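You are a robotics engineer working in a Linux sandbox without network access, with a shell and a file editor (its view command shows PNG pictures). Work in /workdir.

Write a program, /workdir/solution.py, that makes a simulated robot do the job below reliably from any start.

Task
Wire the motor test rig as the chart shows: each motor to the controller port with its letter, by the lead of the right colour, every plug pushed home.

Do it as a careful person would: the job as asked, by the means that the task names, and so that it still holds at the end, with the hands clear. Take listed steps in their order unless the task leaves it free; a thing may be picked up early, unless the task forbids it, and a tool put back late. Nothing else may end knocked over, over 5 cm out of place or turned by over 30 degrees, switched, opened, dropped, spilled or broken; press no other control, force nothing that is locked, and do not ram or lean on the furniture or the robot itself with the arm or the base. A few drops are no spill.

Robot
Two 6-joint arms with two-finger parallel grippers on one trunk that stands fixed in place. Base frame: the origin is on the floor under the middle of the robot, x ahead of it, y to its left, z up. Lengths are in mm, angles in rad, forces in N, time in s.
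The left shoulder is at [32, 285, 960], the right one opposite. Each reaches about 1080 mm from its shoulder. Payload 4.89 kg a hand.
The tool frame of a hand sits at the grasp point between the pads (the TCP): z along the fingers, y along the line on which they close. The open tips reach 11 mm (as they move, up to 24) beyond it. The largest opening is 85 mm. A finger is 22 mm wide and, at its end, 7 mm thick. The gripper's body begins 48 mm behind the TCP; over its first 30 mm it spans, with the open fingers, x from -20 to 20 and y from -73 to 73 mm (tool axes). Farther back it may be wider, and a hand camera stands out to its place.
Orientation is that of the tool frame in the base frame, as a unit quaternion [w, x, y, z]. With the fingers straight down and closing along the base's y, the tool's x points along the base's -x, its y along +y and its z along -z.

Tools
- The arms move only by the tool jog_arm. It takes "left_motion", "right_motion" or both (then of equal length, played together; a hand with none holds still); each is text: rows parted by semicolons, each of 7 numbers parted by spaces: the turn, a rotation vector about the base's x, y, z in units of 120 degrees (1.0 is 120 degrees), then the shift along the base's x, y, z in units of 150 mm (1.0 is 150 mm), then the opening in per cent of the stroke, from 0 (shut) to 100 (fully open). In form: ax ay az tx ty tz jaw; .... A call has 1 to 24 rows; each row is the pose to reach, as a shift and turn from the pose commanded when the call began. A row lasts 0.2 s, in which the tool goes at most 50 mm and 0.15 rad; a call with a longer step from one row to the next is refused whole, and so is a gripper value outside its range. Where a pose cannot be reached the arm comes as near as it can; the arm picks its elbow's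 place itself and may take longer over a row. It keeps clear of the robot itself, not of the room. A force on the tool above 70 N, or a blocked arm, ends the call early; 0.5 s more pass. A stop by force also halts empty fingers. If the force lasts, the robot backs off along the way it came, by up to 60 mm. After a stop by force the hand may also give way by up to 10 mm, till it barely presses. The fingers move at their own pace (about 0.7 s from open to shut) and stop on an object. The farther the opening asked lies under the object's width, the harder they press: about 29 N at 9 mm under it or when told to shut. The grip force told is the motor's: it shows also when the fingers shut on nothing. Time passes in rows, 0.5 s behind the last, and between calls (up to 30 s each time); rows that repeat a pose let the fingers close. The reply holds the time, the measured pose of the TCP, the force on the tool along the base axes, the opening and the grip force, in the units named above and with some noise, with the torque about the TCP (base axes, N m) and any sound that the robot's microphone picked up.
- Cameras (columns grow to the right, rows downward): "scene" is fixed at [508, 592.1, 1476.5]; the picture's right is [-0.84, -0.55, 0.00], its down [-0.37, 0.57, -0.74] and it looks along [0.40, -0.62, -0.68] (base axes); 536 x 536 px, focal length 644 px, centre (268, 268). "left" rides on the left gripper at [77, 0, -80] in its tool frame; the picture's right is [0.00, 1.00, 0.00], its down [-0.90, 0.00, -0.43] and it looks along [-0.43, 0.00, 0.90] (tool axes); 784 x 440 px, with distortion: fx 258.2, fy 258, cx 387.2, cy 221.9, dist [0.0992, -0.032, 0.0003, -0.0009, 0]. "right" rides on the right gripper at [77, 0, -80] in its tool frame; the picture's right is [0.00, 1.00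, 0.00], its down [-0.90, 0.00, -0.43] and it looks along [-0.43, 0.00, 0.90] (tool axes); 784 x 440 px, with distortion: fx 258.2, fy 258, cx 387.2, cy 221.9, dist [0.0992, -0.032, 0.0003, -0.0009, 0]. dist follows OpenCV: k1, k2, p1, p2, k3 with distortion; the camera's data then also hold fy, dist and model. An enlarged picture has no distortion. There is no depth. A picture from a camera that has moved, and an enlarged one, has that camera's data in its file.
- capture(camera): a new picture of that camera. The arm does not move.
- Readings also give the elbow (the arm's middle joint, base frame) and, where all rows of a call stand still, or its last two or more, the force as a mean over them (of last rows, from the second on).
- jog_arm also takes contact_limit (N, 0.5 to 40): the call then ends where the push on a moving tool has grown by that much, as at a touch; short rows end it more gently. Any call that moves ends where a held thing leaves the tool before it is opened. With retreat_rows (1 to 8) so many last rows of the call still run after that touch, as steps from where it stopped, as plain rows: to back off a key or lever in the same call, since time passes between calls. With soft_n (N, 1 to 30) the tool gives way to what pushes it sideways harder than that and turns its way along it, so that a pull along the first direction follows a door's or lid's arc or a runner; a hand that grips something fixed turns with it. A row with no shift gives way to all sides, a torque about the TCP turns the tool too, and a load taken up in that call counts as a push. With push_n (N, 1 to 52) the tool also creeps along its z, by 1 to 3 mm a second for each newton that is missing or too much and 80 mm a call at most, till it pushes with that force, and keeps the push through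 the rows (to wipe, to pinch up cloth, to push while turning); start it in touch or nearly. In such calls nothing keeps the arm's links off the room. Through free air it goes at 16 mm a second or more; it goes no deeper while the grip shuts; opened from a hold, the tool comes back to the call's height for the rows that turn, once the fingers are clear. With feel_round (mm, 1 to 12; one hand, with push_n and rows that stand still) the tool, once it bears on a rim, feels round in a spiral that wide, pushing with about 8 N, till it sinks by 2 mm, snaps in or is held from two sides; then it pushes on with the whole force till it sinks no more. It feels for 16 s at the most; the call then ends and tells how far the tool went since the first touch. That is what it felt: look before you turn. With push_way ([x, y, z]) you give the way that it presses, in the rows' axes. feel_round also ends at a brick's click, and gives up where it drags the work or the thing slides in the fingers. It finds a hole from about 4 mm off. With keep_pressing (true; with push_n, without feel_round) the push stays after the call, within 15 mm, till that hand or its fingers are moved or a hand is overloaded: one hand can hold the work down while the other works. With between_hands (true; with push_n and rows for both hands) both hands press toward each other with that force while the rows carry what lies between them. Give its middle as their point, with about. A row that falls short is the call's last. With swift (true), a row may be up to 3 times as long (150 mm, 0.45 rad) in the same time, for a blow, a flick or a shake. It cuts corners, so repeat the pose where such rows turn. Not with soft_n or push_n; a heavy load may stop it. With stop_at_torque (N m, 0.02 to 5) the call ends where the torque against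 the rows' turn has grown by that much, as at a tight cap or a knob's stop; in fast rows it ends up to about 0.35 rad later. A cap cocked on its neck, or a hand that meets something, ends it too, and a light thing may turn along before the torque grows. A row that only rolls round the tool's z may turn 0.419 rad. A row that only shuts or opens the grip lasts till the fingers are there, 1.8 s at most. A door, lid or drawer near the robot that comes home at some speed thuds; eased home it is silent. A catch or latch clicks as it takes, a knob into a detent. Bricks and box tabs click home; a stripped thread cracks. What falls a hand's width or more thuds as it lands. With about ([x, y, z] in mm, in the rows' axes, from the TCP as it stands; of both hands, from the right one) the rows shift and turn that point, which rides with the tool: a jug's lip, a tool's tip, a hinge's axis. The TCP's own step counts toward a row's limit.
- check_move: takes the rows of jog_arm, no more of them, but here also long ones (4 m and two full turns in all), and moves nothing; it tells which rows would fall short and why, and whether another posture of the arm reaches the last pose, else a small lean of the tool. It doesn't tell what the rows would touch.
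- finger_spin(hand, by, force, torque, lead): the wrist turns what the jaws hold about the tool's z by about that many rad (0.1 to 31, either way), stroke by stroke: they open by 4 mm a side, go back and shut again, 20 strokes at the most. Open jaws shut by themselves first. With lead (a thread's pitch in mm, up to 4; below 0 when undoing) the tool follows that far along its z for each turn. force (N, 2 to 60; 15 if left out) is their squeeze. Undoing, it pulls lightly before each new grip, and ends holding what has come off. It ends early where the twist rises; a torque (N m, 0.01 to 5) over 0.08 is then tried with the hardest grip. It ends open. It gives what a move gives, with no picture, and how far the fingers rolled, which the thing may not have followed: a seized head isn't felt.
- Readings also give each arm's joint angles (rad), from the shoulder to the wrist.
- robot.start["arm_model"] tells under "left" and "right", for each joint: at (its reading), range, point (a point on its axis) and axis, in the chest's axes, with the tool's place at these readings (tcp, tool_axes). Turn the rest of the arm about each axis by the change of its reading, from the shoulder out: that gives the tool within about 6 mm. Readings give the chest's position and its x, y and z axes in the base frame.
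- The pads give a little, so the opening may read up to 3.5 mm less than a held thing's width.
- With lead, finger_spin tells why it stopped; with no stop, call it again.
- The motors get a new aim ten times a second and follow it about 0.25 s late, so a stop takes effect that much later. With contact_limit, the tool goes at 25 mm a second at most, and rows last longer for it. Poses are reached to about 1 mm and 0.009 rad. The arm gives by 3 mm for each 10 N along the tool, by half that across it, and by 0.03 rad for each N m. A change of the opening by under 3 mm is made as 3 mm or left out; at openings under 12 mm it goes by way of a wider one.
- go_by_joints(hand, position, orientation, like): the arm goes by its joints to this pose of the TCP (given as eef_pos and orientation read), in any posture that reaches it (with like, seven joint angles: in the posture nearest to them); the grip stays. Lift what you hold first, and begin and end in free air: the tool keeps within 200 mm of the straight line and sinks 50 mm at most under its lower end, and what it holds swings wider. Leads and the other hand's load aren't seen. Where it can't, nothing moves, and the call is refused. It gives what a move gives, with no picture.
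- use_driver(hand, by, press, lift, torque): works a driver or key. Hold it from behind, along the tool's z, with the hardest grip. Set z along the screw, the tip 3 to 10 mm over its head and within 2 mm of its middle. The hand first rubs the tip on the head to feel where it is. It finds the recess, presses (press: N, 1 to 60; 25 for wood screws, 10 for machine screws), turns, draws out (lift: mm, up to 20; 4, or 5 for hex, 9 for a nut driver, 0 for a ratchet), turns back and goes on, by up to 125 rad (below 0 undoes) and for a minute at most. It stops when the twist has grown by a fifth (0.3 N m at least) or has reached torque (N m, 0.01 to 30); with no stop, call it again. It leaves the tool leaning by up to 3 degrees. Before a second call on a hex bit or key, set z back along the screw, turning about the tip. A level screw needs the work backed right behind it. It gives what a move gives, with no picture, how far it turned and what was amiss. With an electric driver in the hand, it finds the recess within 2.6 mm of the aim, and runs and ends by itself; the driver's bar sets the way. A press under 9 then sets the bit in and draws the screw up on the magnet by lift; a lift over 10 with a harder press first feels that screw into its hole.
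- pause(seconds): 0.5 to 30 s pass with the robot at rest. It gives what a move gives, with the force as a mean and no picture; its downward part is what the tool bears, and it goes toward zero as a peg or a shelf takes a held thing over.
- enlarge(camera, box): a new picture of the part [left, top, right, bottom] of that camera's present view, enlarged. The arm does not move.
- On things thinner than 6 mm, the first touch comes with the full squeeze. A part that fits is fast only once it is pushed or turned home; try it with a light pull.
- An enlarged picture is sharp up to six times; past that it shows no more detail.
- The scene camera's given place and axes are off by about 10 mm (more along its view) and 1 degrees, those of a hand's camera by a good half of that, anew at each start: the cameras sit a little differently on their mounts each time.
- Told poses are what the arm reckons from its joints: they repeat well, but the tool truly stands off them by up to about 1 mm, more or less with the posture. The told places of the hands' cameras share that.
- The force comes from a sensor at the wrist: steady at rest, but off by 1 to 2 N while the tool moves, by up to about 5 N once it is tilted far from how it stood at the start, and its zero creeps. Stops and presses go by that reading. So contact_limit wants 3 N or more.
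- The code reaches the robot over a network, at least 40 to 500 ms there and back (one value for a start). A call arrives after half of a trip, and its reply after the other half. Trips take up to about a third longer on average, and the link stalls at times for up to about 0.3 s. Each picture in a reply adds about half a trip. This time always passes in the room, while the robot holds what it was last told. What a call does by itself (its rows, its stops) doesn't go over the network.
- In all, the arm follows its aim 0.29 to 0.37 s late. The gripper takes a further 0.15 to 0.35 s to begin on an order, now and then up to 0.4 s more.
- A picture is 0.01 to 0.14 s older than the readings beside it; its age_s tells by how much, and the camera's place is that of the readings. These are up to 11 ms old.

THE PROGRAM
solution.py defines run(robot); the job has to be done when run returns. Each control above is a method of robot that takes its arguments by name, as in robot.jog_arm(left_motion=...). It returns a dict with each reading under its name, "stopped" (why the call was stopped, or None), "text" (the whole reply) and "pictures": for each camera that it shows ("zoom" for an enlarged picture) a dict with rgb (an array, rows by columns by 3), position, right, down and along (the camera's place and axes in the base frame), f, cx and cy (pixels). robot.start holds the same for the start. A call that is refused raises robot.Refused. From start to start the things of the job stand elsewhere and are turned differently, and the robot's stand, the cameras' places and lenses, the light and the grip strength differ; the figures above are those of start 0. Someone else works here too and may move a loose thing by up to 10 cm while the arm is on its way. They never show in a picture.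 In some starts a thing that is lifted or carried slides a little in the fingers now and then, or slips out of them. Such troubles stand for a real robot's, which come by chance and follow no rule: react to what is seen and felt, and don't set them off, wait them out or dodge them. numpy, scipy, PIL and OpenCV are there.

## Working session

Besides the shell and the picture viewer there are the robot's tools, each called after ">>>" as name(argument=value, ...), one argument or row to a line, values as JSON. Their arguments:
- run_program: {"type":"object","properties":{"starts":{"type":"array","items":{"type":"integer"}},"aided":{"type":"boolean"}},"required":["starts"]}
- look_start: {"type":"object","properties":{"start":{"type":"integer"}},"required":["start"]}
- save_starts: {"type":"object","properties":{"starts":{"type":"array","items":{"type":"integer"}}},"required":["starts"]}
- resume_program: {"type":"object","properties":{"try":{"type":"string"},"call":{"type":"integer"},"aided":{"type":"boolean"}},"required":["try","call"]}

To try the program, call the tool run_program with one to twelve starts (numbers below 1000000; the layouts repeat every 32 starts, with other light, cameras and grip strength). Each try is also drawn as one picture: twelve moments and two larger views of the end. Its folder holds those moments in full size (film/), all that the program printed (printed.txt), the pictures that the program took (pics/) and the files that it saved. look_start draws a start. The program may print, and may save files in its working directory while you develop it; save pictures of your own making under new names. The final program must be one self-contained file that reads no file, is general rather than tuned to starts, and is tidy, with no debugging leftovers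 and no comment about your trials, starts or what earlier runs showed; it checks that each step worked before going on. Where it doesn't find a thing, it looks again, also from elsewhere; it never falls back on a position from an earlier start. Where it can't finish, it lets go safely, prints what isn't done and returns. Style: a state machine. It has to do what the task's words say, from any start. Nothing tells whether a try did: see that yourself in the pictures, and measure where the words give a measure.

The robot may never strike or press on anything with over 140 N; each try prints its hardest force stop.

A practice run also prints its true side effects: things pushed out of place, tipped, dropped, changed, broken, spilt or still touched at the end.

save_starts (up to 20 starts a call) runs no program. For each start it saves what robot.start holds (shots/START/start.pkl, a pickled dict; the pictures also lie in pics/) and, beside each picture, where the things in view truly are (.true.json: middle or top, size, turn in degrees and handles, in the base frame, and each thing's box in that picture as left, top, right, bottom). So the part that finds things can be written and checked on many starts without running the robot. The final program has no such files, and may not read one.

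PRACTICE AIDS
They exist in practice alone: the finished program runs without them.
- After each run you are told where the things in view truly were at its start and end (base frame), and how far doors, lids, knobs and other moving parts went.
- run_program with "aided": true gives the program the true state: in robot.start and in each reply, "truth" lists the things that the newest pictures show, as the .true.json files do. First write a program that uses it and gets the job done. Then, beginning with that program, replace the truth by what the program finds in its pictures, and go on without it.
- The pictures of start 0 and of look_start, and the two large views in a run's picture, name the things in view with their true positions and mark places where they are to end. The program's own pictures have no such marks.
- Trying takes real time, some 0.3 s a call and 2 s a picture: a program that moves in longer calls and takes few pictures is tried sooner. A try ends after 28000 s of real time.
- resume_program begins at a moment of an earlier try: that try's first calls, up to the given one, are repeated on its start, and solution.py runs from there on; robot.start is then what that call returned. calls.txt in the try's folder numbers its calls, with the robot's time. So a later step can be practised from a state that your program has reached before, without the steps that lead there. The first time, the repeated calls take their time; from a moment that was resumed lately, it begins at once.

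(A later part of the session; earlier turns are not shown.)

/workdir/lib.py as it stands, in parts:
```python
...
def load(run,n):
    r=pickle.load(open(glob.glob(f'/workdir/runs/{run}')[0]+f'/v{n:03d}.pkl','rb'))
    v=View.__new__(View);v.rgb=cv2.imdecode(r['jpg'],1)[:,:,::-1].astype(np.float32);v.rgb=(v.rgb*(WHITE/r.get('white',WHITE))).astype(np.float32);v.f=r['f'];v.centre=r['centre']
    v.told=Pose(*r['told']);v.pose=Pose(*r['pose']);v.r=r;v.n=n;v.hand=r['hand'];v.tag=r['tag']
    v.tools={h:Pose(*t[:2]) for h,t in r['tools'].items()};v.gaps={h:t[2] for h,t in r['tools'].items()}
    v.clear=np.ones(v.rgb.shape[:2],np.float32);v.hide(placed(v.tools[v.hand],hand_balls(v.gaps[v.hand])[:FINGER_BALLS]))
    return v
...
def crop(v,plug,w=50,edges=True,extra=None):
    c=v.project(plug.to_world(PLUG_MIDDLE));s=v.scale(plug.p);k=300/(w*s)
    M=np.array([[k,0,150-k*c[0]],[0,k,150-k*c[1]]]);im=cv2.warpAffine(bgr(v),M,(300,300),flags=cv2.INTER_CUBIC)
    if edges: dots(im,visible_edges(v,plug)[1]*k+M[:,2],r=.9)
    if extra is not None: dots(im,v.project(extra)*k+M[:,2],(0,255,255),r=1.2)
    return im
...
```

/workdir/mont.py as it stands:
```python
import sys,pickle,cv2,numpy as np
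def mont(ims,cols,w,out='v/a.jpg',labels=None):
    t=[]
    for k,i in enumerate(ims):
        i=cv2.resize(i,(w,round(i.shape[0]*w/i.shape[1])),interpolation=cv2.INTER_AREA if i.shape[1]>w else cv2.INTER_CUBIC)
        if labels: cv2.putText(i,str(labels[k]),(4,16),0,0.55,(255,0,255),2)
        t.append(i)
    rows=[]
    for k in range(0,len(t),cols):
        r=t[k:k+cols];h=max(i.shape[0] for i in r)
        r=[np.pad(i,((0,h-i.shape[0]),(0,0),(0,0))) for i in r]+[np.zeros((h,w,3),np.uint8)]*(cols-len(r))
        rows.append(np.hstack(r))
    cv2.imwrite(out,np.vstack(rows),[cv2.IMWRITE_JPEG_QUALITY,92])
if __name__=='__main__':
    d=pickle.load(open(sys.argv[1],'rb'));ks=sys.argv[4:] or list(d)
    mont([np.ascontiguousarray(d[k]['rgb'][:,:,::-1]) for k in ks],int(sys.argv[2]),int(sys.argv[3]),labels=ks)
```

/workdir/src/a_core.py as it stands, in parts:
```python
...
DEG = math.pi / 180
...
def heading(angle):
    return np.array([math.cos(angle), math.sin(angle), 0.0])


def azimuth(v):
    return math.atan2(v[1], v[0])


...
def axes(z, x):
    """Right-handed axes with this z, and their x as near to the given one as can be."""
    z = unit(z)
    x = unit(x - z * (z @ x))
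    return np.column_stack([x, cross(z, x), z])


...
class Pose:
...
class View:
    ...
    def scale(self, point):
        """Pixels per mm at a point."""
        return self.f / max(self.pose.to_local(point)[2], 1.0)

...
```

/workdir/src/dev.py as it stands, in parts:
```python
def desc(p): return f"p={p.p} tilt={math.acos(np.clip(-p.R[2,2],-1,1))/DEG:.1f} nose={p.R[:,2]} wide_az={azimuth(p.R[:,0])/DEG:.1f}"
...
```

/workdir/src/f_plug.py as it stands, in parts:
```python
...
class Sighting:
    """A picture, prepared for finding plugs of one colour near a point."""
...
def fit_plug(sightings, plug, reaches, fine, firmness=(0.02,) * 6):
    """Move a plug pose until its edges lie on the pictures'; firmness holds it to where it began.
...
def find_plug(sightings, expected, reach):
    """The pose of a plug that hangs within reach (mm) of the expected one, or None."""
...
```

```bash
cd /workdir && cat src/f_plug.py src/e_room.py && cat lib.py pv.py
```

```text
# ---------------------------------------------------------------- plugs

# Plug frame: in the middle of the body's front face, z along the blade, x across the broad faces' width.
PLUG_WIDE, PLUG_THIN, PLUG_BODY, BLADE = 15.0, 10.0, 17.0, 7.0
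PLUG_PARTS = [(np.array([0, 0, -PLUG_BODY / 2]), np.array([PLUG_WIDE, PLUG_THIN, PLUG_BODY]) / 2),
              (np.array([0, 0, BLADE / 2]), np.array([11.8, 4.8, BLADE]) / 2),
              (np.array([0, 0, -PLUG_BODY - 12]), np.array([2.6, 2.6, 12]))]
BEVEL = 0.15
PLUG_MIDDLE = PLUG_PARTS[0][0]


def plug_edges():
    """Points on the edges of body and blade, with each edge's direction, its two faces' normals and its part."""
    rows = []
    for part, (middle, half) in enumerate(PLUG_PARTS[:2]):
        for along in range(3):
            first, second = np.eye(3)[(along + 1) % 3], np.eye(3)[(along + 2) % 3]
            for a, b in itertools.product((first, -first), (second, -second)):
                if part == 0 or (a + b)[2] >= 0:
                    rows += [(middle + (a + b) * (half - BEVEL) + t * np.eye(3)[along], np.eye(3)[along], a, b, [part] * 3)
                             for t in np.linspace(1.2 - half[along], half[along] - 1.2, int(half[along] * 1.2) + 1)]
    points, directions, first, second, part = np.array(rows).transpose(1, 0, 2)
    return points, directions, first, second, part[:, 0]


PLUG_EDGES = plug_edges()


def visible_edges(view, plug):
    """The plug's edge points in view, their outward normals in the picture, and which outline the body."""
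    points, directions, first, second, part = PLUG_EDGES
    sight = plug.to_local(view.pose.p) - points
    sight /= np.linalg.norm(sight, axis=1, keepdims=True)
    facing = np.column_stack([np.sum(first * sight, 1), np.sum(second * sight, 1)])
    outline = facing.min(1) < 0
    shown = np.where(outline, facing.max(1) > 0, facing.min(1) > 0.15)
    start = points + (BEVEL + 0.05) * (first + second)
    for middle, half in PLUG_PARTS:
        ends = (middle - start + np.array([-half, half])[:, None]) / (sight + 1e-9)
        enter, leave = ends.min(0).max(1), ends.max(0).min(1)
        shown &= (enter > leave) | (leave < 0)
        if half[2] > 10:
            shown &= enter > leave
    world = plug.to_world(points)
    shown &= view.shows(world)
    pixels = view.project(world[shown])
    along = view.project(plug.to_world(points + directions)[shown]) - pixels
    normals = along[:, ::-1] * [1, -1] / (np.linalg.norm(along, axis=1, keepdims=True) + 1e-9)
    outward = view.project(plug.to_world(points + first + second)[shown]) - pixels
    normals *= np.where(np.sum(normals * outward, 1, keepdims=True) < 0, -1, 1)
    return world[shown], pixels, normals, (outline & (part == 0))[shown]


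class Sighting:
    """A picture, prepared for finding plugs of one colour near a point."""

    def __init__(self, view, colour, near):
        self.view, self.scale = view, view.scale(near)
        self.map = lead_map(view.rgb, colour, self.scale)
        self.tones = np.sqrt(blur(view.rgb, max(0.5, 0.12 * self.scale)) / WHITE + 0.01)

    def edge_offsets(self, plug, slip, reach, fine):
        """How far (mm) the picture's edges lie from the plug's, and how clear they are."""
        world, pixels, normals, outline = visible_edges(self.view, plug)
        if not fine:
            world, pixels, normals, outline = world[outline], pixels[outline], normals[outline], outline[outline]
        step, side = (0.125, 3) if fine else (0.5, 3)
        steps = np.arange(-round(reach / step) - side, round(reach / step) + side + 1) * step
        if not len(world):
            return world, normals, np.zeros(0), np.zeros(0)
        lines = pixels[:, None] + (slip + normals[:, None] * steps[:, None]) * self.scale

        def fall(profile):
            count = len(steps) - 2 * side
            return sum(profile[:, side - k:][:, :count] - profile[:, side + k:][:, :count]
                       for k in range(1, side + 1)) / side

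        if fine:
            contrast = np.linalg.norm(fall(sample(self.tones, lines)), axis=2)
            strength = contrast / (contrast.max(1, keepdims=True) + 0.03)
        else:
            strength = np.maximum(fall(sample(self.map, lines)), 0)
        offsets = steps[side:-side]
        strength = strength * np.exp(-0.5 * (offsets / reach) ** 2)
        best = strength.argmax(1)
        peak = np.maximum(strength - 0.7 * strength.max(1, keepdims=True), 0)
        peak *= np.abs(np.arange(len(offsets)) - best[:, None]) <= side
        return world, normals, peak @ offsets / (peak.sum(1) + 1e-9), strength.max(1)

    def fill(self, plug):
        """How well the colour fills the plug's body and stops at its outline (0..1)."""
        _, pixels, normals, outline = visible_edges(self.view, plug)
        if outline.sum() < 6:
            return 0.0
        inside, outside = (sample(self.map, pixels[outline] + d * self.scale * normals[outline]) for d in (-1.2, 1.5))
        return float(np.mean(inside) - np.mean(outside))


def fit_plug(sightings, plug, reaches, fine, firmness=(0.02,) * 6):
    """Move a plug pose until its edges lie on the pictures'; firmness holds it to where it began.

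    Each picture may slip a little as a whole, so that errors of the cameras' places do not twist the result.
    """
    start, agreement, count = plug, 0.0, len(sightings)
    slips = np.zeros((count, 2))
    firmness = np.r_[firmness, np.full(2 * count, 1.0 if count > 1 else 1e3)]
    for reach in reaches:
        middle, rows, offsets, weights = plug.to_world(PLUG_MIDDLE), [], [], []
        for n, sighting in enumerate(sightings):
            world, normals, offset, strength = sighting.edge_offsets(plug, slips[n], reach, fine)
            camera = sighting.view.pose
            v = camera.to_local(world)
            push = np.column_stack([normals, -np.sum(normals * v[:, :2], 1) / v[:, 2]]) @ camera.R.T
            push *= (sighting.view.f / sighting.scale / v[:, 2])[:, None]
            rows.append(np.hstack([push @ plug.R, np.cross(world - middle, push) @ plug.R / 10,
                                   np.kron(np.eye(count)[n], normals)]))
            offsets.append(offset)
            weights.append(strength ** 2)
        rows, offsets, weights = np.vstack(rows), np.concatenate(offsets), np.concatenate(weights)
        drift = np.r_[(middle - start.to_world(PLUG_MIDDLE)) @ plug.R, 10 * turn_between(start.R, plug.R) @ plug.R,
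                      slips.ravel()]
        change = np.zeros(len(drift))
        for tolerance in (reach, reach / 2, reach / 4, reach / 4):
            trust = weights / (1 + ((offsets - rows @ change) / tolerance) ** 2)
            change = np.linalg.solve(rows.T * trust @ rows + np.diag(firmness + 0.03),
                                     rows.T * trust @ offsets - firmness * drift)
        plug = plug.turned(plug.R @ change[3:6] / 10, middle).shifted(plug.R @ change[:3])
        slips += change[6:].reshape(-1, 2)
        agreement = np.sum(np.sqrt(weights) * (np.abs(offsets - rows @ change) < 0.3)) / max(len(offsets), 1)
    fit_plug.slips = slips
    return plug, float(agreement)


def cord_from(sightings, plug, length):
    """Points 5 mm apart along the cord, from the plug's back on, and how clearly they show (0..1)."""
    paths, scores = plug.to_world([[[0, 0, 5 - PLUG_BODY], [0, 0, -PLUG_BODY]]]), np.zeros(1)
    bends = np.vstack([np.zeros(3), 0.12 * RING[::2], 0.26 * RING[1::2]])
    maps = [blur(s.map, 0.8 * s.scale) for s in sightings]
    for _ in range(int(length / 5)):
        ways = np.array([(bends + Z) @ axes(p[-1] - p[-2], plug.R[:, 1]).T for p in paths])
        ends = paths[:, -1:] + 5 * ways / np.linalg.norm(ways, axis=2, keepdims=True)
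        shown = np.mean([np.where(s.view.shows(ends), s.view.sample(ends, m), 0.3) for s, m in zip(sightings, maps)], 0)
        total = scores[:, None] + shown - 1.2 * np.sum(bends ** 2, 1)
        keep = np.unravel_index(np.argsort(-total.ravel())[:30], total.shape)
        paths, scores = np.concatenate([paths[keep[0]], ends[keep][:, None]], 1), total[keep]
    return paths[0, 1:], scores[0] / (paths.shape[1] - 2)


def find_plug(sightings, expected, reach):
    """The pose of a plug that hangs within reach (mm) of the expected one, or None."""
    steps = np.arange(-reach, reach + 1, 3.0)
    grid = expected.to_world(PLUG_MIDDLE) + np.stack(np.meshgrid(steps, steps, steps, indexing="ij"), -1)
    score = np.ones(grid.shape[:3])
    for s in sightings:
        solid = blur(cv2.erode(blur(s.map, 0.7 * s.scale), disc(2.8 * s.scale)), 1.5 * s.scale)
        score *= 0.05 + s.view.sample(grid, solid * s.view.clear) * s.view.shows(grid)
    peaks = np.argwhere((score == ndimage.maximum_filter(score, 7)) & (score > 0.25 ** len(sightings)))
    fits = []
    for peak in sorted(map(tuple, peaks), key=lambda p: -score[p])[:4]:
        tilts = [np.zeros(3), *(0.5 * RING[::2] @ expected.R.T)]
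        poses = [turn(tilt) @ expected.R @ turn(Z * spin) for tilt in tilts for spin in np.arange(4) * math.pi / 4]
        poses = [Pose(grid[peak] - R @ PLUG_MIDDLE, R) for R in poses]
        for pose in sorted(poses, key=lambda p: -sum(s.fill(p) for s in sightings))[:8]:
            pose = fit_plug(sightings, pose, (5, 3, 2, 2), False)[0]
            pose, agreement = fit_plug(sightings, pose, (1.5, 1.0, 0.7), True)
            tail = pose.to_world([(0, 0, -PLUG_BODY - d) for d in (4, 8, 12, 16)])
            cord = np.mean([s.view.sample(tail, s.map) for s in sightings])
            fits.append((agreement + 0.5 * np.mean([s.fill(pose) for s in sightings]) + 0.3 * cord, agreement, pose))
    if not fits:
        return None
    score, agreement, plug = max(fits, key=lambda f: f[0])
    print("plug fit", round(score, 2), round(agreement, 2), np.sort([f[0] for f in fits])[::-1][:12])
    if score < 0.7:
        return None
    return plug if plug.R[:, 0] @ expected.R[:, 0] > 0 else plug @ Pose(np.zeros(3), turn(Z * math.pi))


def plug_grip(slant, side):
    """The tool pose in the plug's frame: slanted from the plug's axis toward one side, the camera by the blade."""
    R = axes(math.cos(slant) * Z - math.sin(slant) * side, Z)
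    return Pose(-3.0 * Z - R @ [11, 0, TIP], R)


# ---------------------------------------------------------------- keeping clear

class Room:
    """What the arms must keep clear of: the bench, the rig, the chart and each other."""

    def __init__(self, hands, rig):
        self.hands, self.rig, self.chart = hands, rig, None

    def boxes(self):
        rig = self.rig
        out = [(rig @ Pose(middle, np.eye(3)), half) for middle, half in RIG_BOXES]
        out.append((Pose([rig.p[0] + 360, 0, rig.p[2] - 25], np.eye(3)), (500, 1500, 25)))
        if self.chart is None:
            out.append((Pose(rig.p + [350, -80, 170], np.eye(3)), (150, 260, 170)))
        else:
            out.append((self.chart @ Pose([0, -37, 0], np.eye(3)), (212, 152, 5)))
            out.append((Pose(np.r_[self.chart.p[:2] + [60, 0], rig.p[2] + 40], np.eye(3)), (110, 212, 40)))
        return out

    def clearance(self, hand, pose, gap=None, other=None, first=0):
        """Least distance of an arm (from its first ball on) to the room and to the other arm's balls."""
        balls = arm_balls(hand, pose, self.hands.opening[hand] if gap is None else gap)
        if balls is None:
            return -100.0
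        room = min(room_to_box(balls[first:], frame, half) for frame, half in self.boxes())
        return room if other is None else min(room, room_between(balls, other))

    def other_arm(self, hand):
        other = HANDS[hand == "left"]
        return arm_balls(other, self.hands.aim[other], self.hands.opening[other], self.hands.joints(other))

    def way_clearance(self, hand, stops, extra):
        other, least = np.vstack([self.other_arm(hand), extra]), np.inf
        q = self.hands.joints(hand)
        for start, goal in zip(stops, stops[1:]):
            if joints_for(hand, goal) is None:
                return -100.0
            way = route(hand, start, goal, q)
            q = joints_for(hand, goal)
            least = min([least] + [self.clearance(hand, way(s), other=other) for s in np.linspace(0, 1, 11)[1:]])
        return least

    def travel(self, hand, goal, avoid=np.zeros((0, 4)), **options):
        """Move one hand to a goal, by a detour if the straight way comes too near to something."""
        start = self.hands.aim[hand]
        other = np.vstack([self.other_arm(hand), avoid])
        wanted = min(25.0, self.clearance(hand, goal, other=other) - 3,
                     max(self.clearance(hand, start, other=other) - 3, 2.0))
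        middle = start.toward(goal, 0.5)
        outward = Y if hand == "left" else -Y
        detours = [[], [goal.backed(70)], [start.backed(70)], [start.backed(70), goal.backed(70)]]
        detours += [[middle.shifted(v)] for v in (100 * Z, -120 * X, 100 * Z - 120 * X, 150 * outward - 80 * X)]
        detours += [[start.shifted(v), goal.shifted(v)] for v in (100 * Z - 60 * X, -150 * X)]
        detours += [[start.backed(70), self.home(hand), goal.backed(70)], [self.home(hand)]]
        best, most = None, 0.0
        for detour in detours:
            clear = self.way_clearance(hand, [start] + detour + [goal], avoid)
            if clear > most:
                best, most = detour, clear
            if best is not None and most >= wanted:
                break
        if best is None:
            raise Setback(f"the {hand} arm has no free way")
        for stop in best:
            self.hands.move(hand, stop, speed=options.get("speed", 220.0))
        self.hands.move(hand, goal, **options)

    def pair_clearance(self, left, right):
        """Least distance of both arms to the room and to each other at these two poses."""
        if min(ease("left", left), ease("right", right)) < 0.03:
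            return -100.0
        balls = arm_balls("right", right, self.hands.opening["right"])
        return min(self.clearance("left", left, other=balls), self.clearance("right", right))

    def together(self, left, right, **options):
        """Move both hands at once, over a raised middle if the straight ways come too near to something."""
        hands = self.hands
        start = (hands.aim["left"], hands.aim["right"])
        wanted = min(15.0, self.pair_clearance(left, right) - 3, max(self.pair_clearance(*start) - 3, 2.0))
        middle = [a.toward(b, 0.5) for a, b in zip(start, (left, right))]
        best, most = None, 0.0
        for shifts in ([], [(-60 * X, -60 * X)], [(50 * Z - 50 * X,) * 2], [(-40 * X, -40 * X - 50 * Y)], [(-130 * X,) * 2]):
            stops = [start] + [[p.shifted(v) for p, v in zip(middle, pair)] for pair in shifts] + [(left, right)]
            clear = min(self.pair_clearance(a[0].toward(b[0], s), a[1].toward(b[1], s))
                        for a, b in zip(stops, stops[1:]) for s in np.linspace(0, 1, 9)[1:])
            if clear > most:
                best, most = stops[1:], clear
            if best is not None and most >= wanted:
                break
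        if best is None:
            raise Setback("the two arms have no free way")
        for stop in best:
            hands.go(*stop, **options)

    def home(self, hand):
        if hand == "left":
            return Pose([self.rig.p[0] - 200, 400, self.rig.p[2] + 290], leaning(0, 20 * DEG))
        return Pose([self.rig.p[0] - 200, -300, self.rig.p[2] + 290], leaning(0.2, 20 * DEG))

    def look_from(self, hand, target, toward, lean, distance, width, above=12 * DEG, avoid=np.zeros((0, 4))):
        """A picture of a target from the free viewpoint that is most like the one asked for."""
        other = np.vstack([self.other_arm(hand), avoid])
        changes = itertools.product((0, 8, -8, 16, -16, 24, 34), (0, 12, -12, 25, -25, 40, -40), (0, 30, 70, 130))
        for tilt, swing, back in sorted(changes, key=lambda c: abs(c[0]) + abs(c[1]) + 0.3 * c[2]):
            pose = viewpoint(target, toward + swing * DEG, lean + tilt * DEG, distance + back, above)
            if ease(hand, pose) > 0.06 and self.clearance(hand, pose, other=other) > 25:
                self.travel(hand, pose, avoid, rest=2)
                return self.hands.look(hand, target, width)
        raise Setback(f"the {hand} camera has no free viewpoint")
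import glob,pickle,os,time
for _f in sorted(glob.glob('/workdir/src/[a-h]_*.py')):
    if os.path.basename(_f)[1]=='_': exec(compile(open(_f).read(),_f,'exec'))
from mont import mont
np.set_printoptions(precision=2,suppress=True,linewidth=200)
def load(run,n):
    r=pickle.load(open(glob.glob(f'/workdir/runs/{run}')[0]+f'/v{n:03d}.pkl','rb'))
    v=View.__new__(View);v.rgb=cv2.imdecode(r['jpg'],1)[:,:,::-1].astype(np.float32);v.rgb=(v.rgb*(WHITE/r.get('white',WHITE))).astype(np.float32);v.f=r['f'];v.centre=r['centre']
    v.told=Pose(*r['told']);v.pose=Pose(*r['pose']);v.r=r;v.n=n;v.hand=r['hand'];v.tag=r['tag']
    v.tools={h:Pose(*t[:2]) for h,t in r['tools'].items()};v.gaps={h:t[2] for h,t in r['tools'].items()}
    v.clear=np.ones(v.rgb.shape[:2],np.float32);v.hide(placed(v.tools[v.hand],hand_balls(v.gaps[v.hand])[:FINGER_BALLS]))
    return v
def loadall(run): return [load(run,int(f[-7:-4])) for f in sorted(glob.glob(f'/workdir/runs/{run}/v???.pkl'))]
def bgr(v): return np.ascontiguousarray(np.clip(v.rgb if hasattr(v,'rgb') else v,0,255).astype(np.uint8)[:,:,::-1])
def dots(im,uv,col=(255,0,255),r=2):
    for u in np.reshape(uv,(-1,2)): cv2.circle(im,(int(u[0]*8),int(u[1]*8)),int(r*8),col,-1,cv2.LINE_AA,3)
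    return im
def crop(v,plug,w=50,edges=True,extra=None):
    c=v.project(plug.to_world(PLUG_MIDDLE));s=v.scale(plug.p);k=300/(w*s)
    M=np.array([[k,0,150-k*c[0]],[0,k,150-k*c[1]]]);im=cv2.warpAffine(bgr(v),M,(300,300),flags=cv2.INTER_CUBIC)
    if edges: dots(im,visible_edges(v,plug)[1]*k+M[:,2],r=.9)
    if extra is not None: dots(im,v.project(extra)*k+M[:,2],(0,255,255),r=1.2)
    return im
exec(open('/workdir/src/dev.py').read().split('# ---- hooks')[0])
import sys
exec(open('lib.py').read())
run=sys.argv[1];ns=[int(x) for x in sys.argv[4:]]
A=[load(run,n) for n in ns]
mont([bgr(v) for v in A],int(sys.argv[2]),int(sys.argv[3]),labels=[f'{v.n} {v.tag}' for v in A])
```

```bash
cd /workdir && cat src/b_rig.py src/d_leads.py && cat tr.py mont.py && ls runs runs/013_start13
```

```text
# ---------------------------------------------------------------- the rig

BENCH_HEIGHT = 750.0  # first guess; the rig's sockets give the measured one
PORT_PITCH, MOTOR_PITCH, ROW_GAP = 36.0, 57.0, 60.0
PORT_HEIGHT, MOTOR_HEIGHT = 44.0, 68.0
# Socket mouths, ports first, from left to right. Rig frame: on the bench under the middle port, x to the motors.
SOCKETS = np.array([(0, PORT_PITCH * k, PORT_HEIGHT) for k in (2, 1, 0, -1, -2)]
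                   + [(ROW_GAP, MOTOR_PITCH * k, MOTOR_HEIGHT) for k in (2, 1, 0, -1, -2)])
RIG_CORNERS = np.array([(x, y, z) for x, z in ((-41, 0), (-41, 12), (35, 70), (112, 70), (112, 0)) for y in (-147, 147)])
# Middles and half sizes of the board, the controller, its ports and the motors.
RIG_BOXES = [((35, 0, 5), (76, 146, 5)), ((-10, 0, 17), (25, 100, 17)), ((0, 0, 22), (10, 82, 22)),
             ((72, 0, 31), (26, 138, 31)), ((60, 0, 34), (10, 124, 34))]


def find_slots(view):
    """Pixel middles of the dark, convex holes in bright patches."""
    grey = blur(view.rgb.min(2), 0.7)
    reach = int(view.f / 25) | 1
    bright = (grey > 0.58 * cv2.dilate(grey, np.ones((reach, reach), np.uint8))) & (grey > 40)
    contours, tree = cv2.findContours(bright.astype(np.uint8), cv2.RETR_CCOMP, cv2.CHAIN_APPROX_NONE)
    middles = []
    for contour, links in zip(contours, tree[0] if contours else ()):
        m = cv2.moments(contour)
        size = m["m00"] / view.f ** 2
        if links[3] >= 0 and 1e-4 < size < 8e-3 and m["m00"] > 0.88 * cv2.contourArea(cv2.convexHull(contour)):
            middles.append((m["m10"] / m["m00"], m["m01"] / m["m00"]))
    return np.array(middles).reshape(-1, 2)


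def match_slots(view, slots, rig, tolerance):
    """The sockets that have a slot within tolerance (mm) of where they should show, and those slots."""
    if not len(slots):
        return np.zeros(0, int), slots
    sockets = rig.to_world(SOCKETS)
    apart = np.linalg.norm(view.project(sockets)[:, None] - slots, axis=2) / view.scale(sockets.mean(0))
    seen = np.flatnonzero(apart.min(1) < tolerance)
    return seen, slots[apart.argmin(1)[seen]]


def pair_slots(view, rig):
    """Like match_slots, for a camera or a rig that may be off by some 30 mm."""
    slots = find_slots(view)
    expected = view.project(rig.to_world(SOCKETS))
    scale = view.scale(rig.to_world(SOCKETS.mean(0)))
    shifts = sorted((s - e for s in slots for e in expected if norm(s - e) < 34 * scale), key=norm) or [np.zeros(2)]
    shift = max(shifts, key=lambda d: len(match_slots(view, slots - d, rig, 7)[0]))
    seen, pixels = match_slots(view, slots - shift, rig, 7)
    if len(seen) < 5 or seen.min() > 4 or seen.max() < 5:
        return seen[:0], pixels[:0]
    warp = cv2.estimateAffine2D(pixels + shift, expected[seen], ransacReprojThreshold=2.5 * scale)[0]
    if warp is None:
        return seen[:0], pixels[:0]
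    seen, pixels = match_slots(view, slots @ warp[:, :2].T + warp[:, 2], rig, 3)
    return seen, np.linalg.solve(warp[:, :2], (pixels - warp[:, 2]).T).T


def rig_frame(x):
    return Pose(x[:3], turn(Z * x[3]))


def spot_rig(view):
    """The rig's frame from one picture, or None."""
    slots = find_slots(view)
    best, most = None, 6
    for bench in BENCH_HEIGHT + np.array([0, -25, 25, -50, 50]):
        points = view.on_level(slots, bench + PORT_HEIGHT)
            for steps in (2, 3, 4):
                if abs(norm(a - b) / steps - PORT_PITCH) > 2.5:
                    continue
                for first in range(5 - steps):
                    middle = a + (b - a) * (2 - first) / steps
                    x = np.r_[middle[:2], bench, azimuth(a - b) - math.pi / 2]
                    count = len(match_slots(view, slots, rig_frame(x), 7)[0])
                    if count > most:
                        best, most = x, count
    if best is None:
        return None
    seen, pixels = match_slots(view, slots, rig_frame(best), 7)
    return rig_frame(least_squares(lambda x: (view.project(rig_frame(x).to_world(SOCKETS[seen])) - pixels).ravel(),
                                   best, loss="soft_l1").x)


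def calibrate(views, rig):
    """Fit the rig's frame and how the cameras sit on their mounts to pictures (hand, view) of the slots."""
    matches = [(hand, view, *pair_slots(view, rig)) for hand, view in views]
    matches = [m for m in matches if len(m[2]) >= 5]
    if sum(m[0] == "left" for m in matches) < 3 or sum(m[0] == "right" for m in matches) < 1:
        raise Setback("too few pictures show the rig's sockets")

    def mounts(x):
        return {h: Pose(m[:3], turn(m[3:] / 300)) for h, m in zip(HANDS, x[4:].reshape(2, 6))}

    def misfit(x):
        sockets, mount, out = rig_frame(x).to_world(SOCKETS), mounts(x), []
        for hand, view, seen, pixels in matches:
            view.pose = view.told @ mount[hand]
            out.append((view.project(sockets[seen]) - pixels).ravel() * (1.0 if hand == "left" else 0.3))
        return np.concatenate(out + [0.15 * x[4:]])

    fit = least_squares(misfit, np.r_[rig.p, azimuth(rig.R[:, 0]), np.zeros(12)], loss="soft_l1", x_scale="jac")
    if np.median(np.abs(misfit(fit.x))) > 1.2:
        raise Setback("the pictures of the rig do not agree")
    return rig_frame(fit.x), mounts(fit.x)


def socket_white(views, rig):
    """The colour in which these pictures show the white sockets."""
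    rims = rig.to_world(SOCKETS[:, None] + [[0, 6, 0], [0, -6, 0]]).reshape(-1, 3)
    return np.median(np.vstack([view.sample(rims[view.shows(rims)]) for view in views]), axis=0)


def track_rig(view, rig, empty):
    """The rig's frame, brought up to date by the slots of its empty sockets, and the sockets that were seen."""
    slots, empty = find_slots(view), np.array(empty)
    if not len(slots):
        return rig, []
    sockets, yaw = rig.to_world(SOCKETS[empty]), azimuth(rig.R[:, 0])
    found = np.array([view.on_level(slots, z) for z in sockets[:, 2]])

    def pairs(x):
        apart = np.linalg.norm(found - rig_frame(x).to_world(SOCKETS[empty])[:, None], axis=2)
        seen = np.flatnonzero(apart.min(1) < 4.5)
        return seen, found[seen, apart.argmin(1)[seen]]

    def merit(x):
        moved = norm(x[:3] - rig.p) + 100 * abs(x[3] - yaw)
        return len(pairs(x)[0]) - moved / 150 - 1.1 * (moved > 12)

    guesses = [np.r_[rig.p, yaw]]
    for k, spin in itertools.product(range(len(empty)), np.arange(-30, 31, 2) * DEG):
        origins = found[k] - turn(Z * (yaw + spin)) @ SOCKETS[empty[k]]
        guesses += [np.r_[origin, yaw + spin] for origin in origins if norm(origin - rig.p) < 140]
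    best = max(guesses, key=merit)
    seen, points = pairs(best)
    if not len(seen):
        return rig, []
    flat = least_squares(lambda v: np.r_[(rig_frame([*v[:2], rig.p[2], v[2]]).to_world(SOCKETS[empty[seen]]) - points).ravel(),
                                         20 * (v[2] - best[3])], best[[0, 1, 3]], loss="soft_l1", x_scale=[1, 1, 0.01]).x
    return rig_frame([*flat[:2], rig.p[2], flat[2]]), list(empty[seen])


# ---------------------------------------------------------------- leads on the bench

def hue_gap(rgb, colour):
    """Angle between each pixel's colour and a given one."""
    length = np.linalg.norm(rgb, axis=-1) + 1e-3
    return np.arccos(np.clip(rgb @ unit(colour).astype(np.float32) / length, -1, 1))


def ground(level, scale):
    """The median of a 0..1 image over some 50 mm round each pixel."""
    shrink = min(1.0, 0.5 / scale)
    small = cv2.resize(np.clip(level, 0, 1) * 255, None, fx=shrink, fy=shrink, interpolation=cv2.INTER_AREA)
    small = cv2.medianBlur(small.astype(np.uint8), max(3, int(50 * scale * shrink) | 1))
    return cv2.resize(small.astype(np.float32) / 255, level.shape[::-1])


def lead_map(rgb, colour, scale):
    """How much each pixel looks like a slim thing of this colour (0..1), at scale pixels per mm."""
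    rgb = blur(rgb, max(0.6, 0.4 * scale))
    gap = hue_gap(rgb, COLOURS[colour])
    if colour == "white":
        level = rgb.min(2) / (1.3 * WHITE) / (1 + (gap / (7 * DEG)) ** 2)
        return np.clip(np.log((level + 0.02) / np.maximum(ground(level, scale) + 0.02, 0.18)) / 0.7, 0, 1)
    level = np.clip(rgb.max(2) / (0.1 * WHITE) - 0.6, 0, 1) / (1 + (gap / (11 * DEG)) ** 4)
    return np.clip(level - ground(level, scale), 0, 1)


def spread(seeds, mask, limit=170):
    """Distance in pixels from the seeds, measured inside the mask."""
    distance = np.where(seeds, 0, limit).astype(np.float32)
    reached = seeds.astype(np.uint8)
    for step in range(1, limit):
        grown = cv2.dilate(reached, disc(1) if step % 3 else None) & mask
        distance[(grown > 0) & (reached == 0)] = step
        reached |= grown
    return distance


# Points along a cord; there, its azimuth toward the nearer plug, its straightness and its length to that plug;
# the leads that lie across it; how much it looks like a whole lead.
Lead = collections.namedtuple("Lead", "spots courses straight from_plug under score")


class BenchMap:
    """The bench from straight above, one pixel a mm, made from one picture."""

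    def __init__(self, view, centre, rig):
        self.points = sheet(np.r_[centre[:2], rig.p[2] + 2], -Y, -X, 720, 520, 1.0)
        rgb, self.seen = view.sample(self.points), view.shows(self.points)
        outline = self.cells(view.on_level(view.project(rig.to_world(RIG_CORNERS)), rig.p[2]))
        off_rig = cv2.fillConvexPoly(np.ones(self.seen.shape, np.uint8), cv2.convexHull(outline.astype(np.int32)), 0)
        self.seen &= off_rig > 0
        if self.seen.sum() < 2000:
            raise Setback("the picture does not show the bench")
        bench = np.median(rgb[self.seen & (hue_gap(rgb, COLOURS["white"]) < 12 * DEG)], axis=0)
        rgb[~self.seen] = bench
        self.maps = {c: lead_map(rgb, c, 1.0) for c in COLOURS}
        self.masks = {c: (m > 0.5).astype(np.uint8) for c, m in self.maps.items()}
        floor = (blur(rgb, 2.0) @ [1.0, -1.25, 0] > 0) & self.seen
        beyond = floor.sum(1) > np.maximum(0.55 * self.seen.sum(1), 40)
        self.edge = self.points[beyond, 0, 0].max(initial=0.0)
        self.clutter = np.maximum.reduce([cv2.dilate(m, disc(1)) for m in self.masks.values()]).astype(np.float32)

    def cells(self, points):
        """Column and row of points on the bench."""
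        return (self.points[0, 0, :2] - np.asarray(points)[..., :2])[..., ::-1]

    def lead(self, colour):
        """The lead of a colour, or None if nothing in view looks like it."""
        own = cv2.morphologyEx(self.masks[colour], cv2.MORPH_CLOSE, disc(1))
        others = np.maximum.reduce([m for c, m in self.masks.items() if c != colour])
        joined = own | cv2.dilate(others, disc(2)) & cv2.morphologyEx(cv2.dilate(own, disc(2)), cv2.MORPH_CLOSE, disc(9))
        thickness = cv2.distanceTransform(own, cv2.DIST_L2, 5)
        plugs = cv2.morphologyEx(own, cv2.MORPH_OPEN, disc(5))
        level = blur(self.maps[colour], 1.5)
        gy, gx = np.gradient(level)
        xx, yy, xy = blur(gx * gx, 4), blur(gy * gy, 4), blur(gx * gy, 4)
        across = 0.5 * np.arctan2(2 * xy, xx - yy)
        straight = np.hypot(xx - yy, 2 * xy) / (xx + yy + 1e-6)
        cell = np.stack(np.meshgrid(np.arange(own.shape[1]), np.arange(own.shape[0])), -1)
        step = np.stack([np.cos(across), np.sin(across)], -1)
        cord = ((level >= sample(level, cell + step)) & (level >= sample(level, cell - step)) & (straight > 0.5)
                & (thickness > 0.9) & (cv2.dilate(plugs, disc(3)) == 0))
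        labels, count = ndimage.label(joined, np.ones((3, 3)))
        length, bulk = (np.bincount(labels[m > 0], minlength=count + 1) for m in (cord, plugs))
        score = np.minimum(length, 280) - 0.3 * np.abs(bulk - 600) - 1000 * (bulk < 120)
        score[0] = -np.inf
        best = score.argmax()
        if score[best] < -30 or length[best] < 70:
            return None
        whole = (labels == best).astype(np.uint8)
        rows, columns = np.nonzero(whole)
        cut = np.s_[rows.min():rows.max() + 1, columns.min():columns.max() + 1]
        from_plug = np.zeros(own.shape)
        from_plug[cut] = spread(plugs[cut] & whole[cut], whole[cut])
        pieces = ndimage.label(own & whole, np.ones((3, 3)))[0]
        near = sum(cv2.dilate((pieces == n + 1).astype(np.uint8), disc(8)).astype(int)
                   for n in np.flatnonzero(np.bincount(pieces.ravel())[1:] > 25))
        under = {c for c, m in self.masks.items() if c != colour and np.sum(m & whole & (near > 1)) > 10}
        cord &= whole > 0
        spots, distance = self.points[cord], from_plug[cord]
        courses = -across[cord]
        apart = spots[None] - spots[:, None]
        ahead = apart[..., 0] * np.cos(courses)[:, None] + apart[..., 1] * np.sin(courses)[:, None]
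        rising = np.sum(ahead * (distance - distance[:, None]) * (np.linalg.norm(apart, axis=2) < 8), axis=1) > 0
        return Lead(spots, wrap(courses + math.pi * rising), straight[cord], distance, under, score[best])

    def crowding(self, spot, course):
        """How much of the fingers' way round a spot on a cord is taken by leads (0..1)."""
        across = heading(course + math.pi / 2)
        cells = self.cells([sheet(spot + side * 11.5 * across, across, heading(course), 12, 28, 2.0) for side in (-1, 1)])
        return float(np.mean(sample(self.clutter, cells)))
import json,pickle,numpy as np
def truth(s):
    T={}
    for c in ('scene','left','right'):
        for t in json.load(open(f'shots/{s}/pics/000_{c}.true.json'))['things']:
            T[(t['name'],tuple(t['centre']))]=t
    return list(T.values())
if __name__=='__main__':
  for s in range(32):
    T=truth(s)
    r=[t for t in T if 'rig' in t['name']][0]
    d=pickle.load(open(f'shots/{s}/start.pkl','rb'))
    print(s,'rig',r['centre'],r['yaw'],r['size'],'|',' '.join(f"{t['name'][0]}({t['centre'][0]:.0f},{t['centre'][1]:.0f},{t['yaw']:.0f}{'' if abs(t['tilt']-90)<4 and t['centre'][2]<757 else ' t%d z%d'%(t['tilt'],t['centre'][2])})" for t in T if 'plug' in t['name']), set(t['name'] for t in T if 'plug' not in t['name'] and 'lead' not in t['name'] and 'rig' not in t['name']) or '', d['chest position'][2])
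import sys,pickle,cv2,numpy as np
def mont(ims,cols,w,out='v/a.jpg',labels=None):
    t=[]
    for k,i in enumerate(ims):
        i=cv2.resize(i,(w,round(i.shape[0]*w/i.shape[1])),interpolation=cv2.INTER_AREA if i.shape[1]>w else cv2.INTER_CUBIC)
        if labels: cv2.putText(i,str(labels[k]),(4,16),0,0.55,(255,0,255),2)
        t.append(i)
    rows=[]
    for k in range(0,len(t),cols):
        r=t[k:k+cols];h=max(i.shape[0] for i in r)
        r=[np.pad(i,((0,h-i.shape[0]),(0,0),(0,0))) for i in r]+[np.zeros((h,w,3),np.uint8)]*(cols-len(r))
        rows.append(np.hstack(r))
    cv2.imwrite(out,np.vstack(rows),[cv2.IMWRITE_JPEG_QUALITY,92])
if __name__=='__main__':
    d=pickle.load(open(sys.argv[1],'rb'));ks=sys.argv[4:] or list(d)
    mont([np.ascontiguousarray(d[k]['rgb'][:,:,::-1]) for k in ks],int(sys.argv[2]),int(sys.argv[3]),labels=ks)
runs:
003_start0
004_start0
005_start0
006_start0
007_start13
007_start2
007_start7
008_start13
008_start2
008_start20
008_start7
009_start13
009_start2
010_start13
010_start2
011_start13
012_start13
013_start13

runs/013_start13:
calls.txt
film
film.png
moves.txt
pics
printed.txt
solution.py
state_041_let_hang.bin
state_044_regrip.bin
state_051_plug_port.bin
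state_062_take_second.bin
v016.pkl
v017.pkl
v018.pkl
v019.pkl
v020.pkl
v021.pkl
v022.pkl
```

```bash
cd /workdir && cat runs/013_start13/printed.txt; python3 pv.py 013_start13 2 800 16 17 18 19
```

```text
resumed let_hang [ 0.1 -0.3 -0.2] [-0.2  0.3  0. ]
-- let_hang green call 41 pic 16 t 88.7
-- regrip green call 44 pic 16 t 96.7
plug fit 0.88 0.39 [0.88 0.88 0.82 0.78 0.78 0.74 0.63 0.56]
B p=[  54.02    1.79 -268.55] tilt=19.2 nose=[ 0.26  0.21 -0.94] wide_az=45.1
cord 0.49536151561396463 [-13.86 -10.94  79.04] gap 1.9 85.39595496135195
-- plug_port green call 51 pic 18 t 113.6
rig [-0.11  0.06  0.  ] -0.2309055932779598 [0 1 2 3 4 5 6 7 8 9]
True
held 0.6932212181528514 [-0.52  0.27  0.21] [-0.35 -0.    0.09]
before [0.1 1.2 0.5]
pushed [-0.28 -0.25  0.62] [-2.4  0.1  2.6] ['the left tool went since the first touch: [-2.7, -0.9, -6.6]', 'heard: snap', 'stopped in row 3 (left hand): it sank and bears again, or is held from two sides; the commanded pose is now the measured one']
backed False [0.2 0.2 0.1]
-- take_second green call 62 pic 21 t 142.3
plug fit 1.38 0.64 [1.38 1.37 1.36 1.32 0.94 0.9  0.75 0.67]
B2 p=[755.53 238.66 819.99] tilt=20.3 nose=[-0.16  0.31 -0.94] wide_az=58.5 [-8.91  2.64 10.32]
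Traceback (most recent call last):
  File "solution.py", line 1541, in run
    steps(job, state)
    ~~~~~^^^^^^^^^^^^
  File "solution.py", line 1532, in steps
    state = state()
  File "solution.py", line 1423, in take_second
    self.grasp_plug(plug, sightings, [plug_grip(a * DEG, side) for a in (33, 38, 44, 28)], PLUG_WIDE)
    ~~~~~~~~~~~~~~~^^^^^^^^^^^^^^^^^^^^^^^^^^^^^^^^^^^^^^^^^^^^^^^^^^^^^^^^^^^^^^^^^^^^^^^^^^^^^^^^^^
  File "solution.py", line 1272, in grasp_plug
    raise Setback("the left hand cannot get at the plug")
<run_path>.Setback: the left hand cannot get at the plug

real 270.32877945899963
```

View /workdir/v/a.jpg

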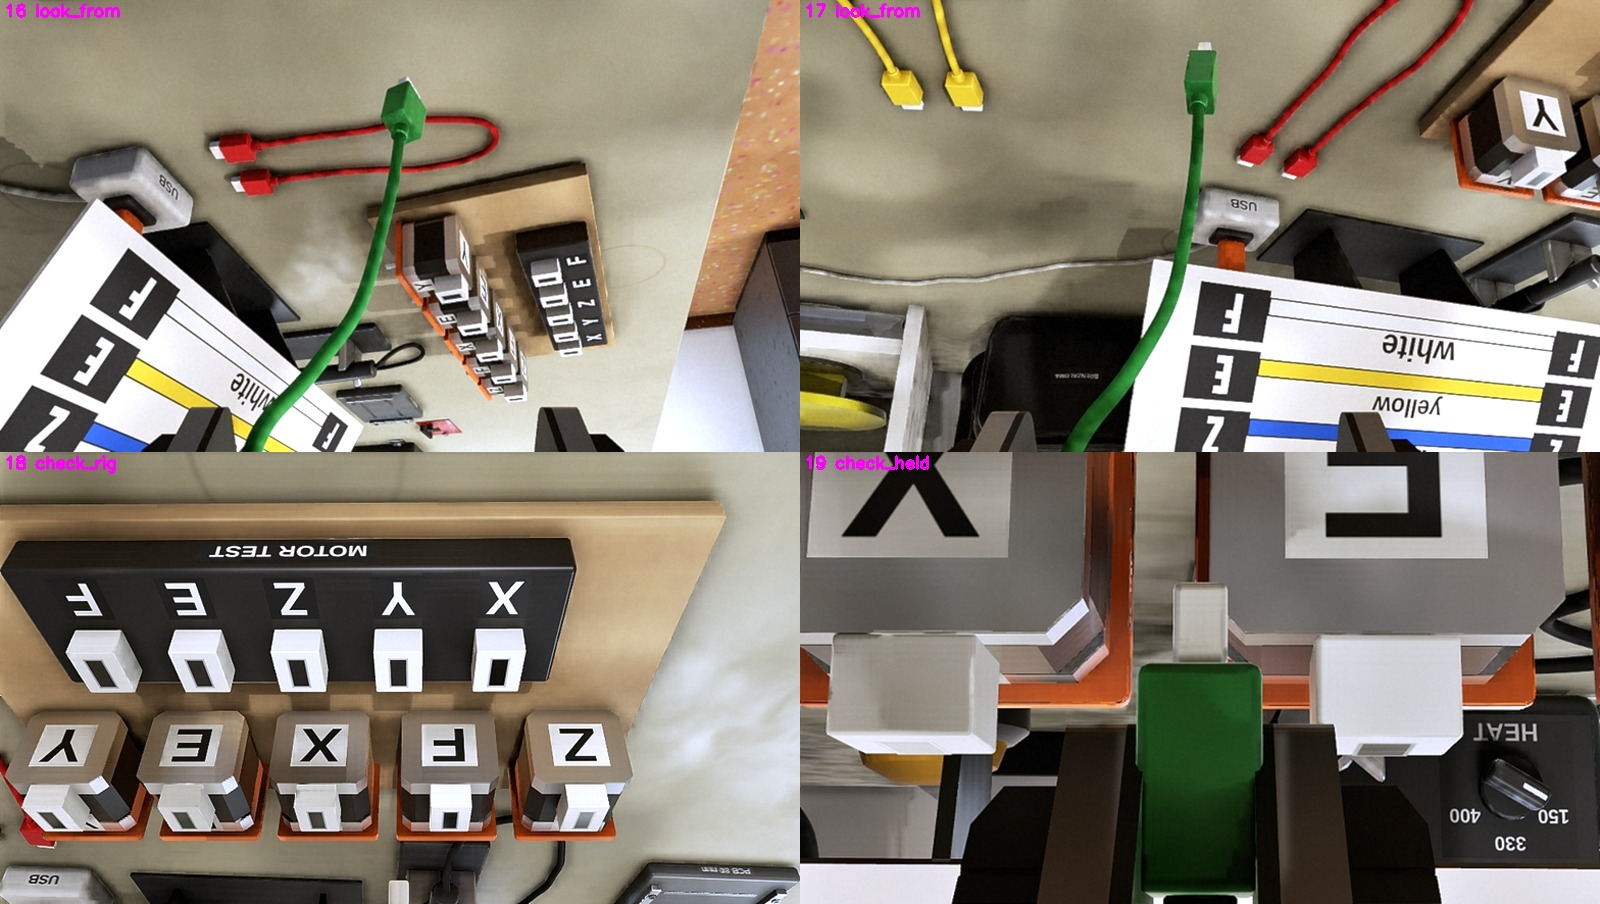

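```bash
cd /workdir && cat > t7.py <<'EOF'
exec(open('lib.py').read())
run='013_start13'
A=[load(run,n) for n in (16,17)]
top=A[0].tools['left']; toward=azimuth(-top.R[:,0])
expected = Pose(top.p + 52 * heading(toward) - 240 * Z, axes(-Z - 0.18 * heading(toward), heading(toward)))
S=[Sighting(v,'green',expected.p) for v in A]
t=time.time();p=find_plug(S,expected,36);print(time.time()-t,desc(p),fit_plug.slips)
p2,ag=fit_plug(S,p,(1.5,1,.7),True);print(ag,fit_plug.slips,desc(p2))
ims=[crop(v,p) for v in A]+[crop(v,p,edges=False) for v in A]
print([v.scale(p.p) for v in A],[v.r['clock'] for v in A])
B=[load(run,n) for n in (21,22)]
e=Pose([755.53,238.66,819.99],axes([-0.16,0.31,-0.94],heading(58*DEG)))
S=[Sighting(v,'green',e.p) for v in B]
p=find_plug(S,e,24);print(desc(p))
ims+=[crop(v,p,100) for v in B]+[crop(v,p,250,edges=False) for v in B]
mont(ims,4,400)
EOF
python3 t7.py; grep -n "" runs/013_start13/moves.txt | cut -c1-220
```

```text
plug fit 0.87 0.38 [0.87 0.85 0.85 0.81 0.79 0.77 0.69 0.68]
0.14838600158691406 p=[893.68  33.33 824.31] tilt=19.7 nose=[ 0.32  0.11 -0.94] wide_az=25.2 [[-0.05  0.2 ]
 [-0.09 -0.19]]
0.3921027270634282 [[-0.04  0.2 ]
 [-0.1  -0.17]] p=[893.54  33.21 824.45] tilt=19.4 nose=[ 0.32  0.1  -0.94] wide_az=25.6
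[np.float64(2.4058749958917693), np.float64(2.475770614606759)] [100.5, 104.7]
plug fit 1.38 0.64 [1.38 1.38 1.37 1.37 1.05 0.9  0.78 0.7 ]
p=[755.62 238.61 819.89] tilt=20.2 nose=[-0.16  0.31 -0.94] wide_az=58.1
1:#42 92.7 rt114 go<together<let_hang<steps left 10 [ 842.1   50.  1093.1] [ 841.5   50.9 1092.3] F [-0.5  0.1 -0.6] gap 9.9   
2:#42 92.7 rt114 go<together<let_hang<steps right 10 [ 942.4  -93.4 1023.1] [ 942.8  -93.6 1023.5] F [-2.1 -0.3  1.5] gap 1.9   
3:#43 95.0 rt120 jaws<let_hang<steps<run right 3 [ 942.4  -93.4 1023.1] [ 942.7  -93.8 1023.1] F [-1.7 -1.1  2.3] gap 45.4   
4:#44 96.7 rt123 go<move<let_hang<steps right 3 [ 922.4 -153.4 1063.1] [ 922.6 -153.5 1063. ] F [-0.8 -1.5  0.9] gap 45.4   
5:#45 100.5 rt132 go<move<travel<look_from right 13 [ 871.7  -45.3 1000.9] [ 872.3  -46.3 1000.8] F [-2.1 -2.3 -0.2] gap 60.5   
6:#47 104.7 rt144 go<move<travel<look_from right 11 [806.6   0.5 992. ] [806.8   0.2 992.4] F [-3.3 -2.3  2.4] gap 60.5   
7:#49 109.1 rt154 go<move<travel<regrip right 11 [874.8 -36.5 921.8] [875.6 -36.9 921.8] F [-5.2 -1.2  0.5] gap 34.6   
8:#50 111.2 rt158 go<move<regrip<steps right 4 [878.7  11.1 907. ] [879.2  10.5 906.8] F [-4.5 -1.5  0.9] gap 34.6   
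9:#51 113.6 rt162 jaws<regrip<steps<run right 3 [878.7  11.1 907. ] [879.2  10.5 906.6] F [-4.3 -1.6  1. ] gap 1.9   
10:#52 117.9 rt173 go<together<plug_port<steps left 16 [808.8 371.  928.9] [808.6 371.6 928.9] F [-0.2  0.3  0.8] gap 9.9   
11:#52 117.9 rt173 go<together<plug_port<steps right 16 [767.6 218.  964.9] [768.1 217.5 964.5] F [-4.7 -1.6  1.5] gap 1.9   
12:#54 121.4 rt185 go<together<plug_port<steps left 7 [828.8 371.1 843.9] [828.  371.1 843.9] F [-0.2 -0.1  0.2] gap 9.9   
13:#54 121.4 rt185 go<together<plug_port<steps right 7 [767.1 218.4 894.9] [767.8 218.2 894.9] F [-5.4 -1.3  2. ] gap 1.9   
14:#56 124.2 rt195 go<move<settle<push_home left 4 [828.8 371.1 828.9] [827.9 371.  828.6] F [-0.2  0.   0.5] gap 9.9   
15:#57 126.0 rt201 go<move<settle<push_home left 3 [829.8 371.2 829.1] [829.3 371.4 828.9] F [0.1 1.2 0.5] gap 9.9   
16:#58 134.9 rt231 push_home<plug_port<steps<run left 3 [829.8 371.2 829.1] [826.2 370.2 818.4] F [-2.4  0.1  2.6] gap 9.9 {'push_n': 35, 'push_way': [0, 0, -1], 'feel_round': 5} stopped in row 3 (left hand): it sank and
17:#59 136.9 rt237 jaws<let_go<plug_port<steps left 3 [826.2 370.2 818.4] [827.2 370.2 817.3] F [0.1 0.1 0.9] gap 20.8   
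18:#60 140.1 rt245 feel<let_go<plug_port<steps left 10 [790.1 367.1 845.1] [790.8 367.3 844.4] F [0.2 0.2 0.1] gap 20.8 {'contact_limit': 4.0}  
19:#62 142.3 rt251 go<move<plug_port<steps left 2 [742.  393.  880.8] [742.6 393.1 878.9] F [0.6 0.4 0.5] gap 20.8   
20:#63 145.0 rt257 go<move<travel<look_from left 8 [670.6 270.1 963.2] [670.7 270.3 962.6] F [0.3 0.6 0.3] gap 44.8   
21:#65 149.4 rt268 go<move<travel<look_from left 12 [752.7 302.3 950.4] [753.1 302.3 949.2] F [0.9 0.4 0.6] gap 44.8   
```

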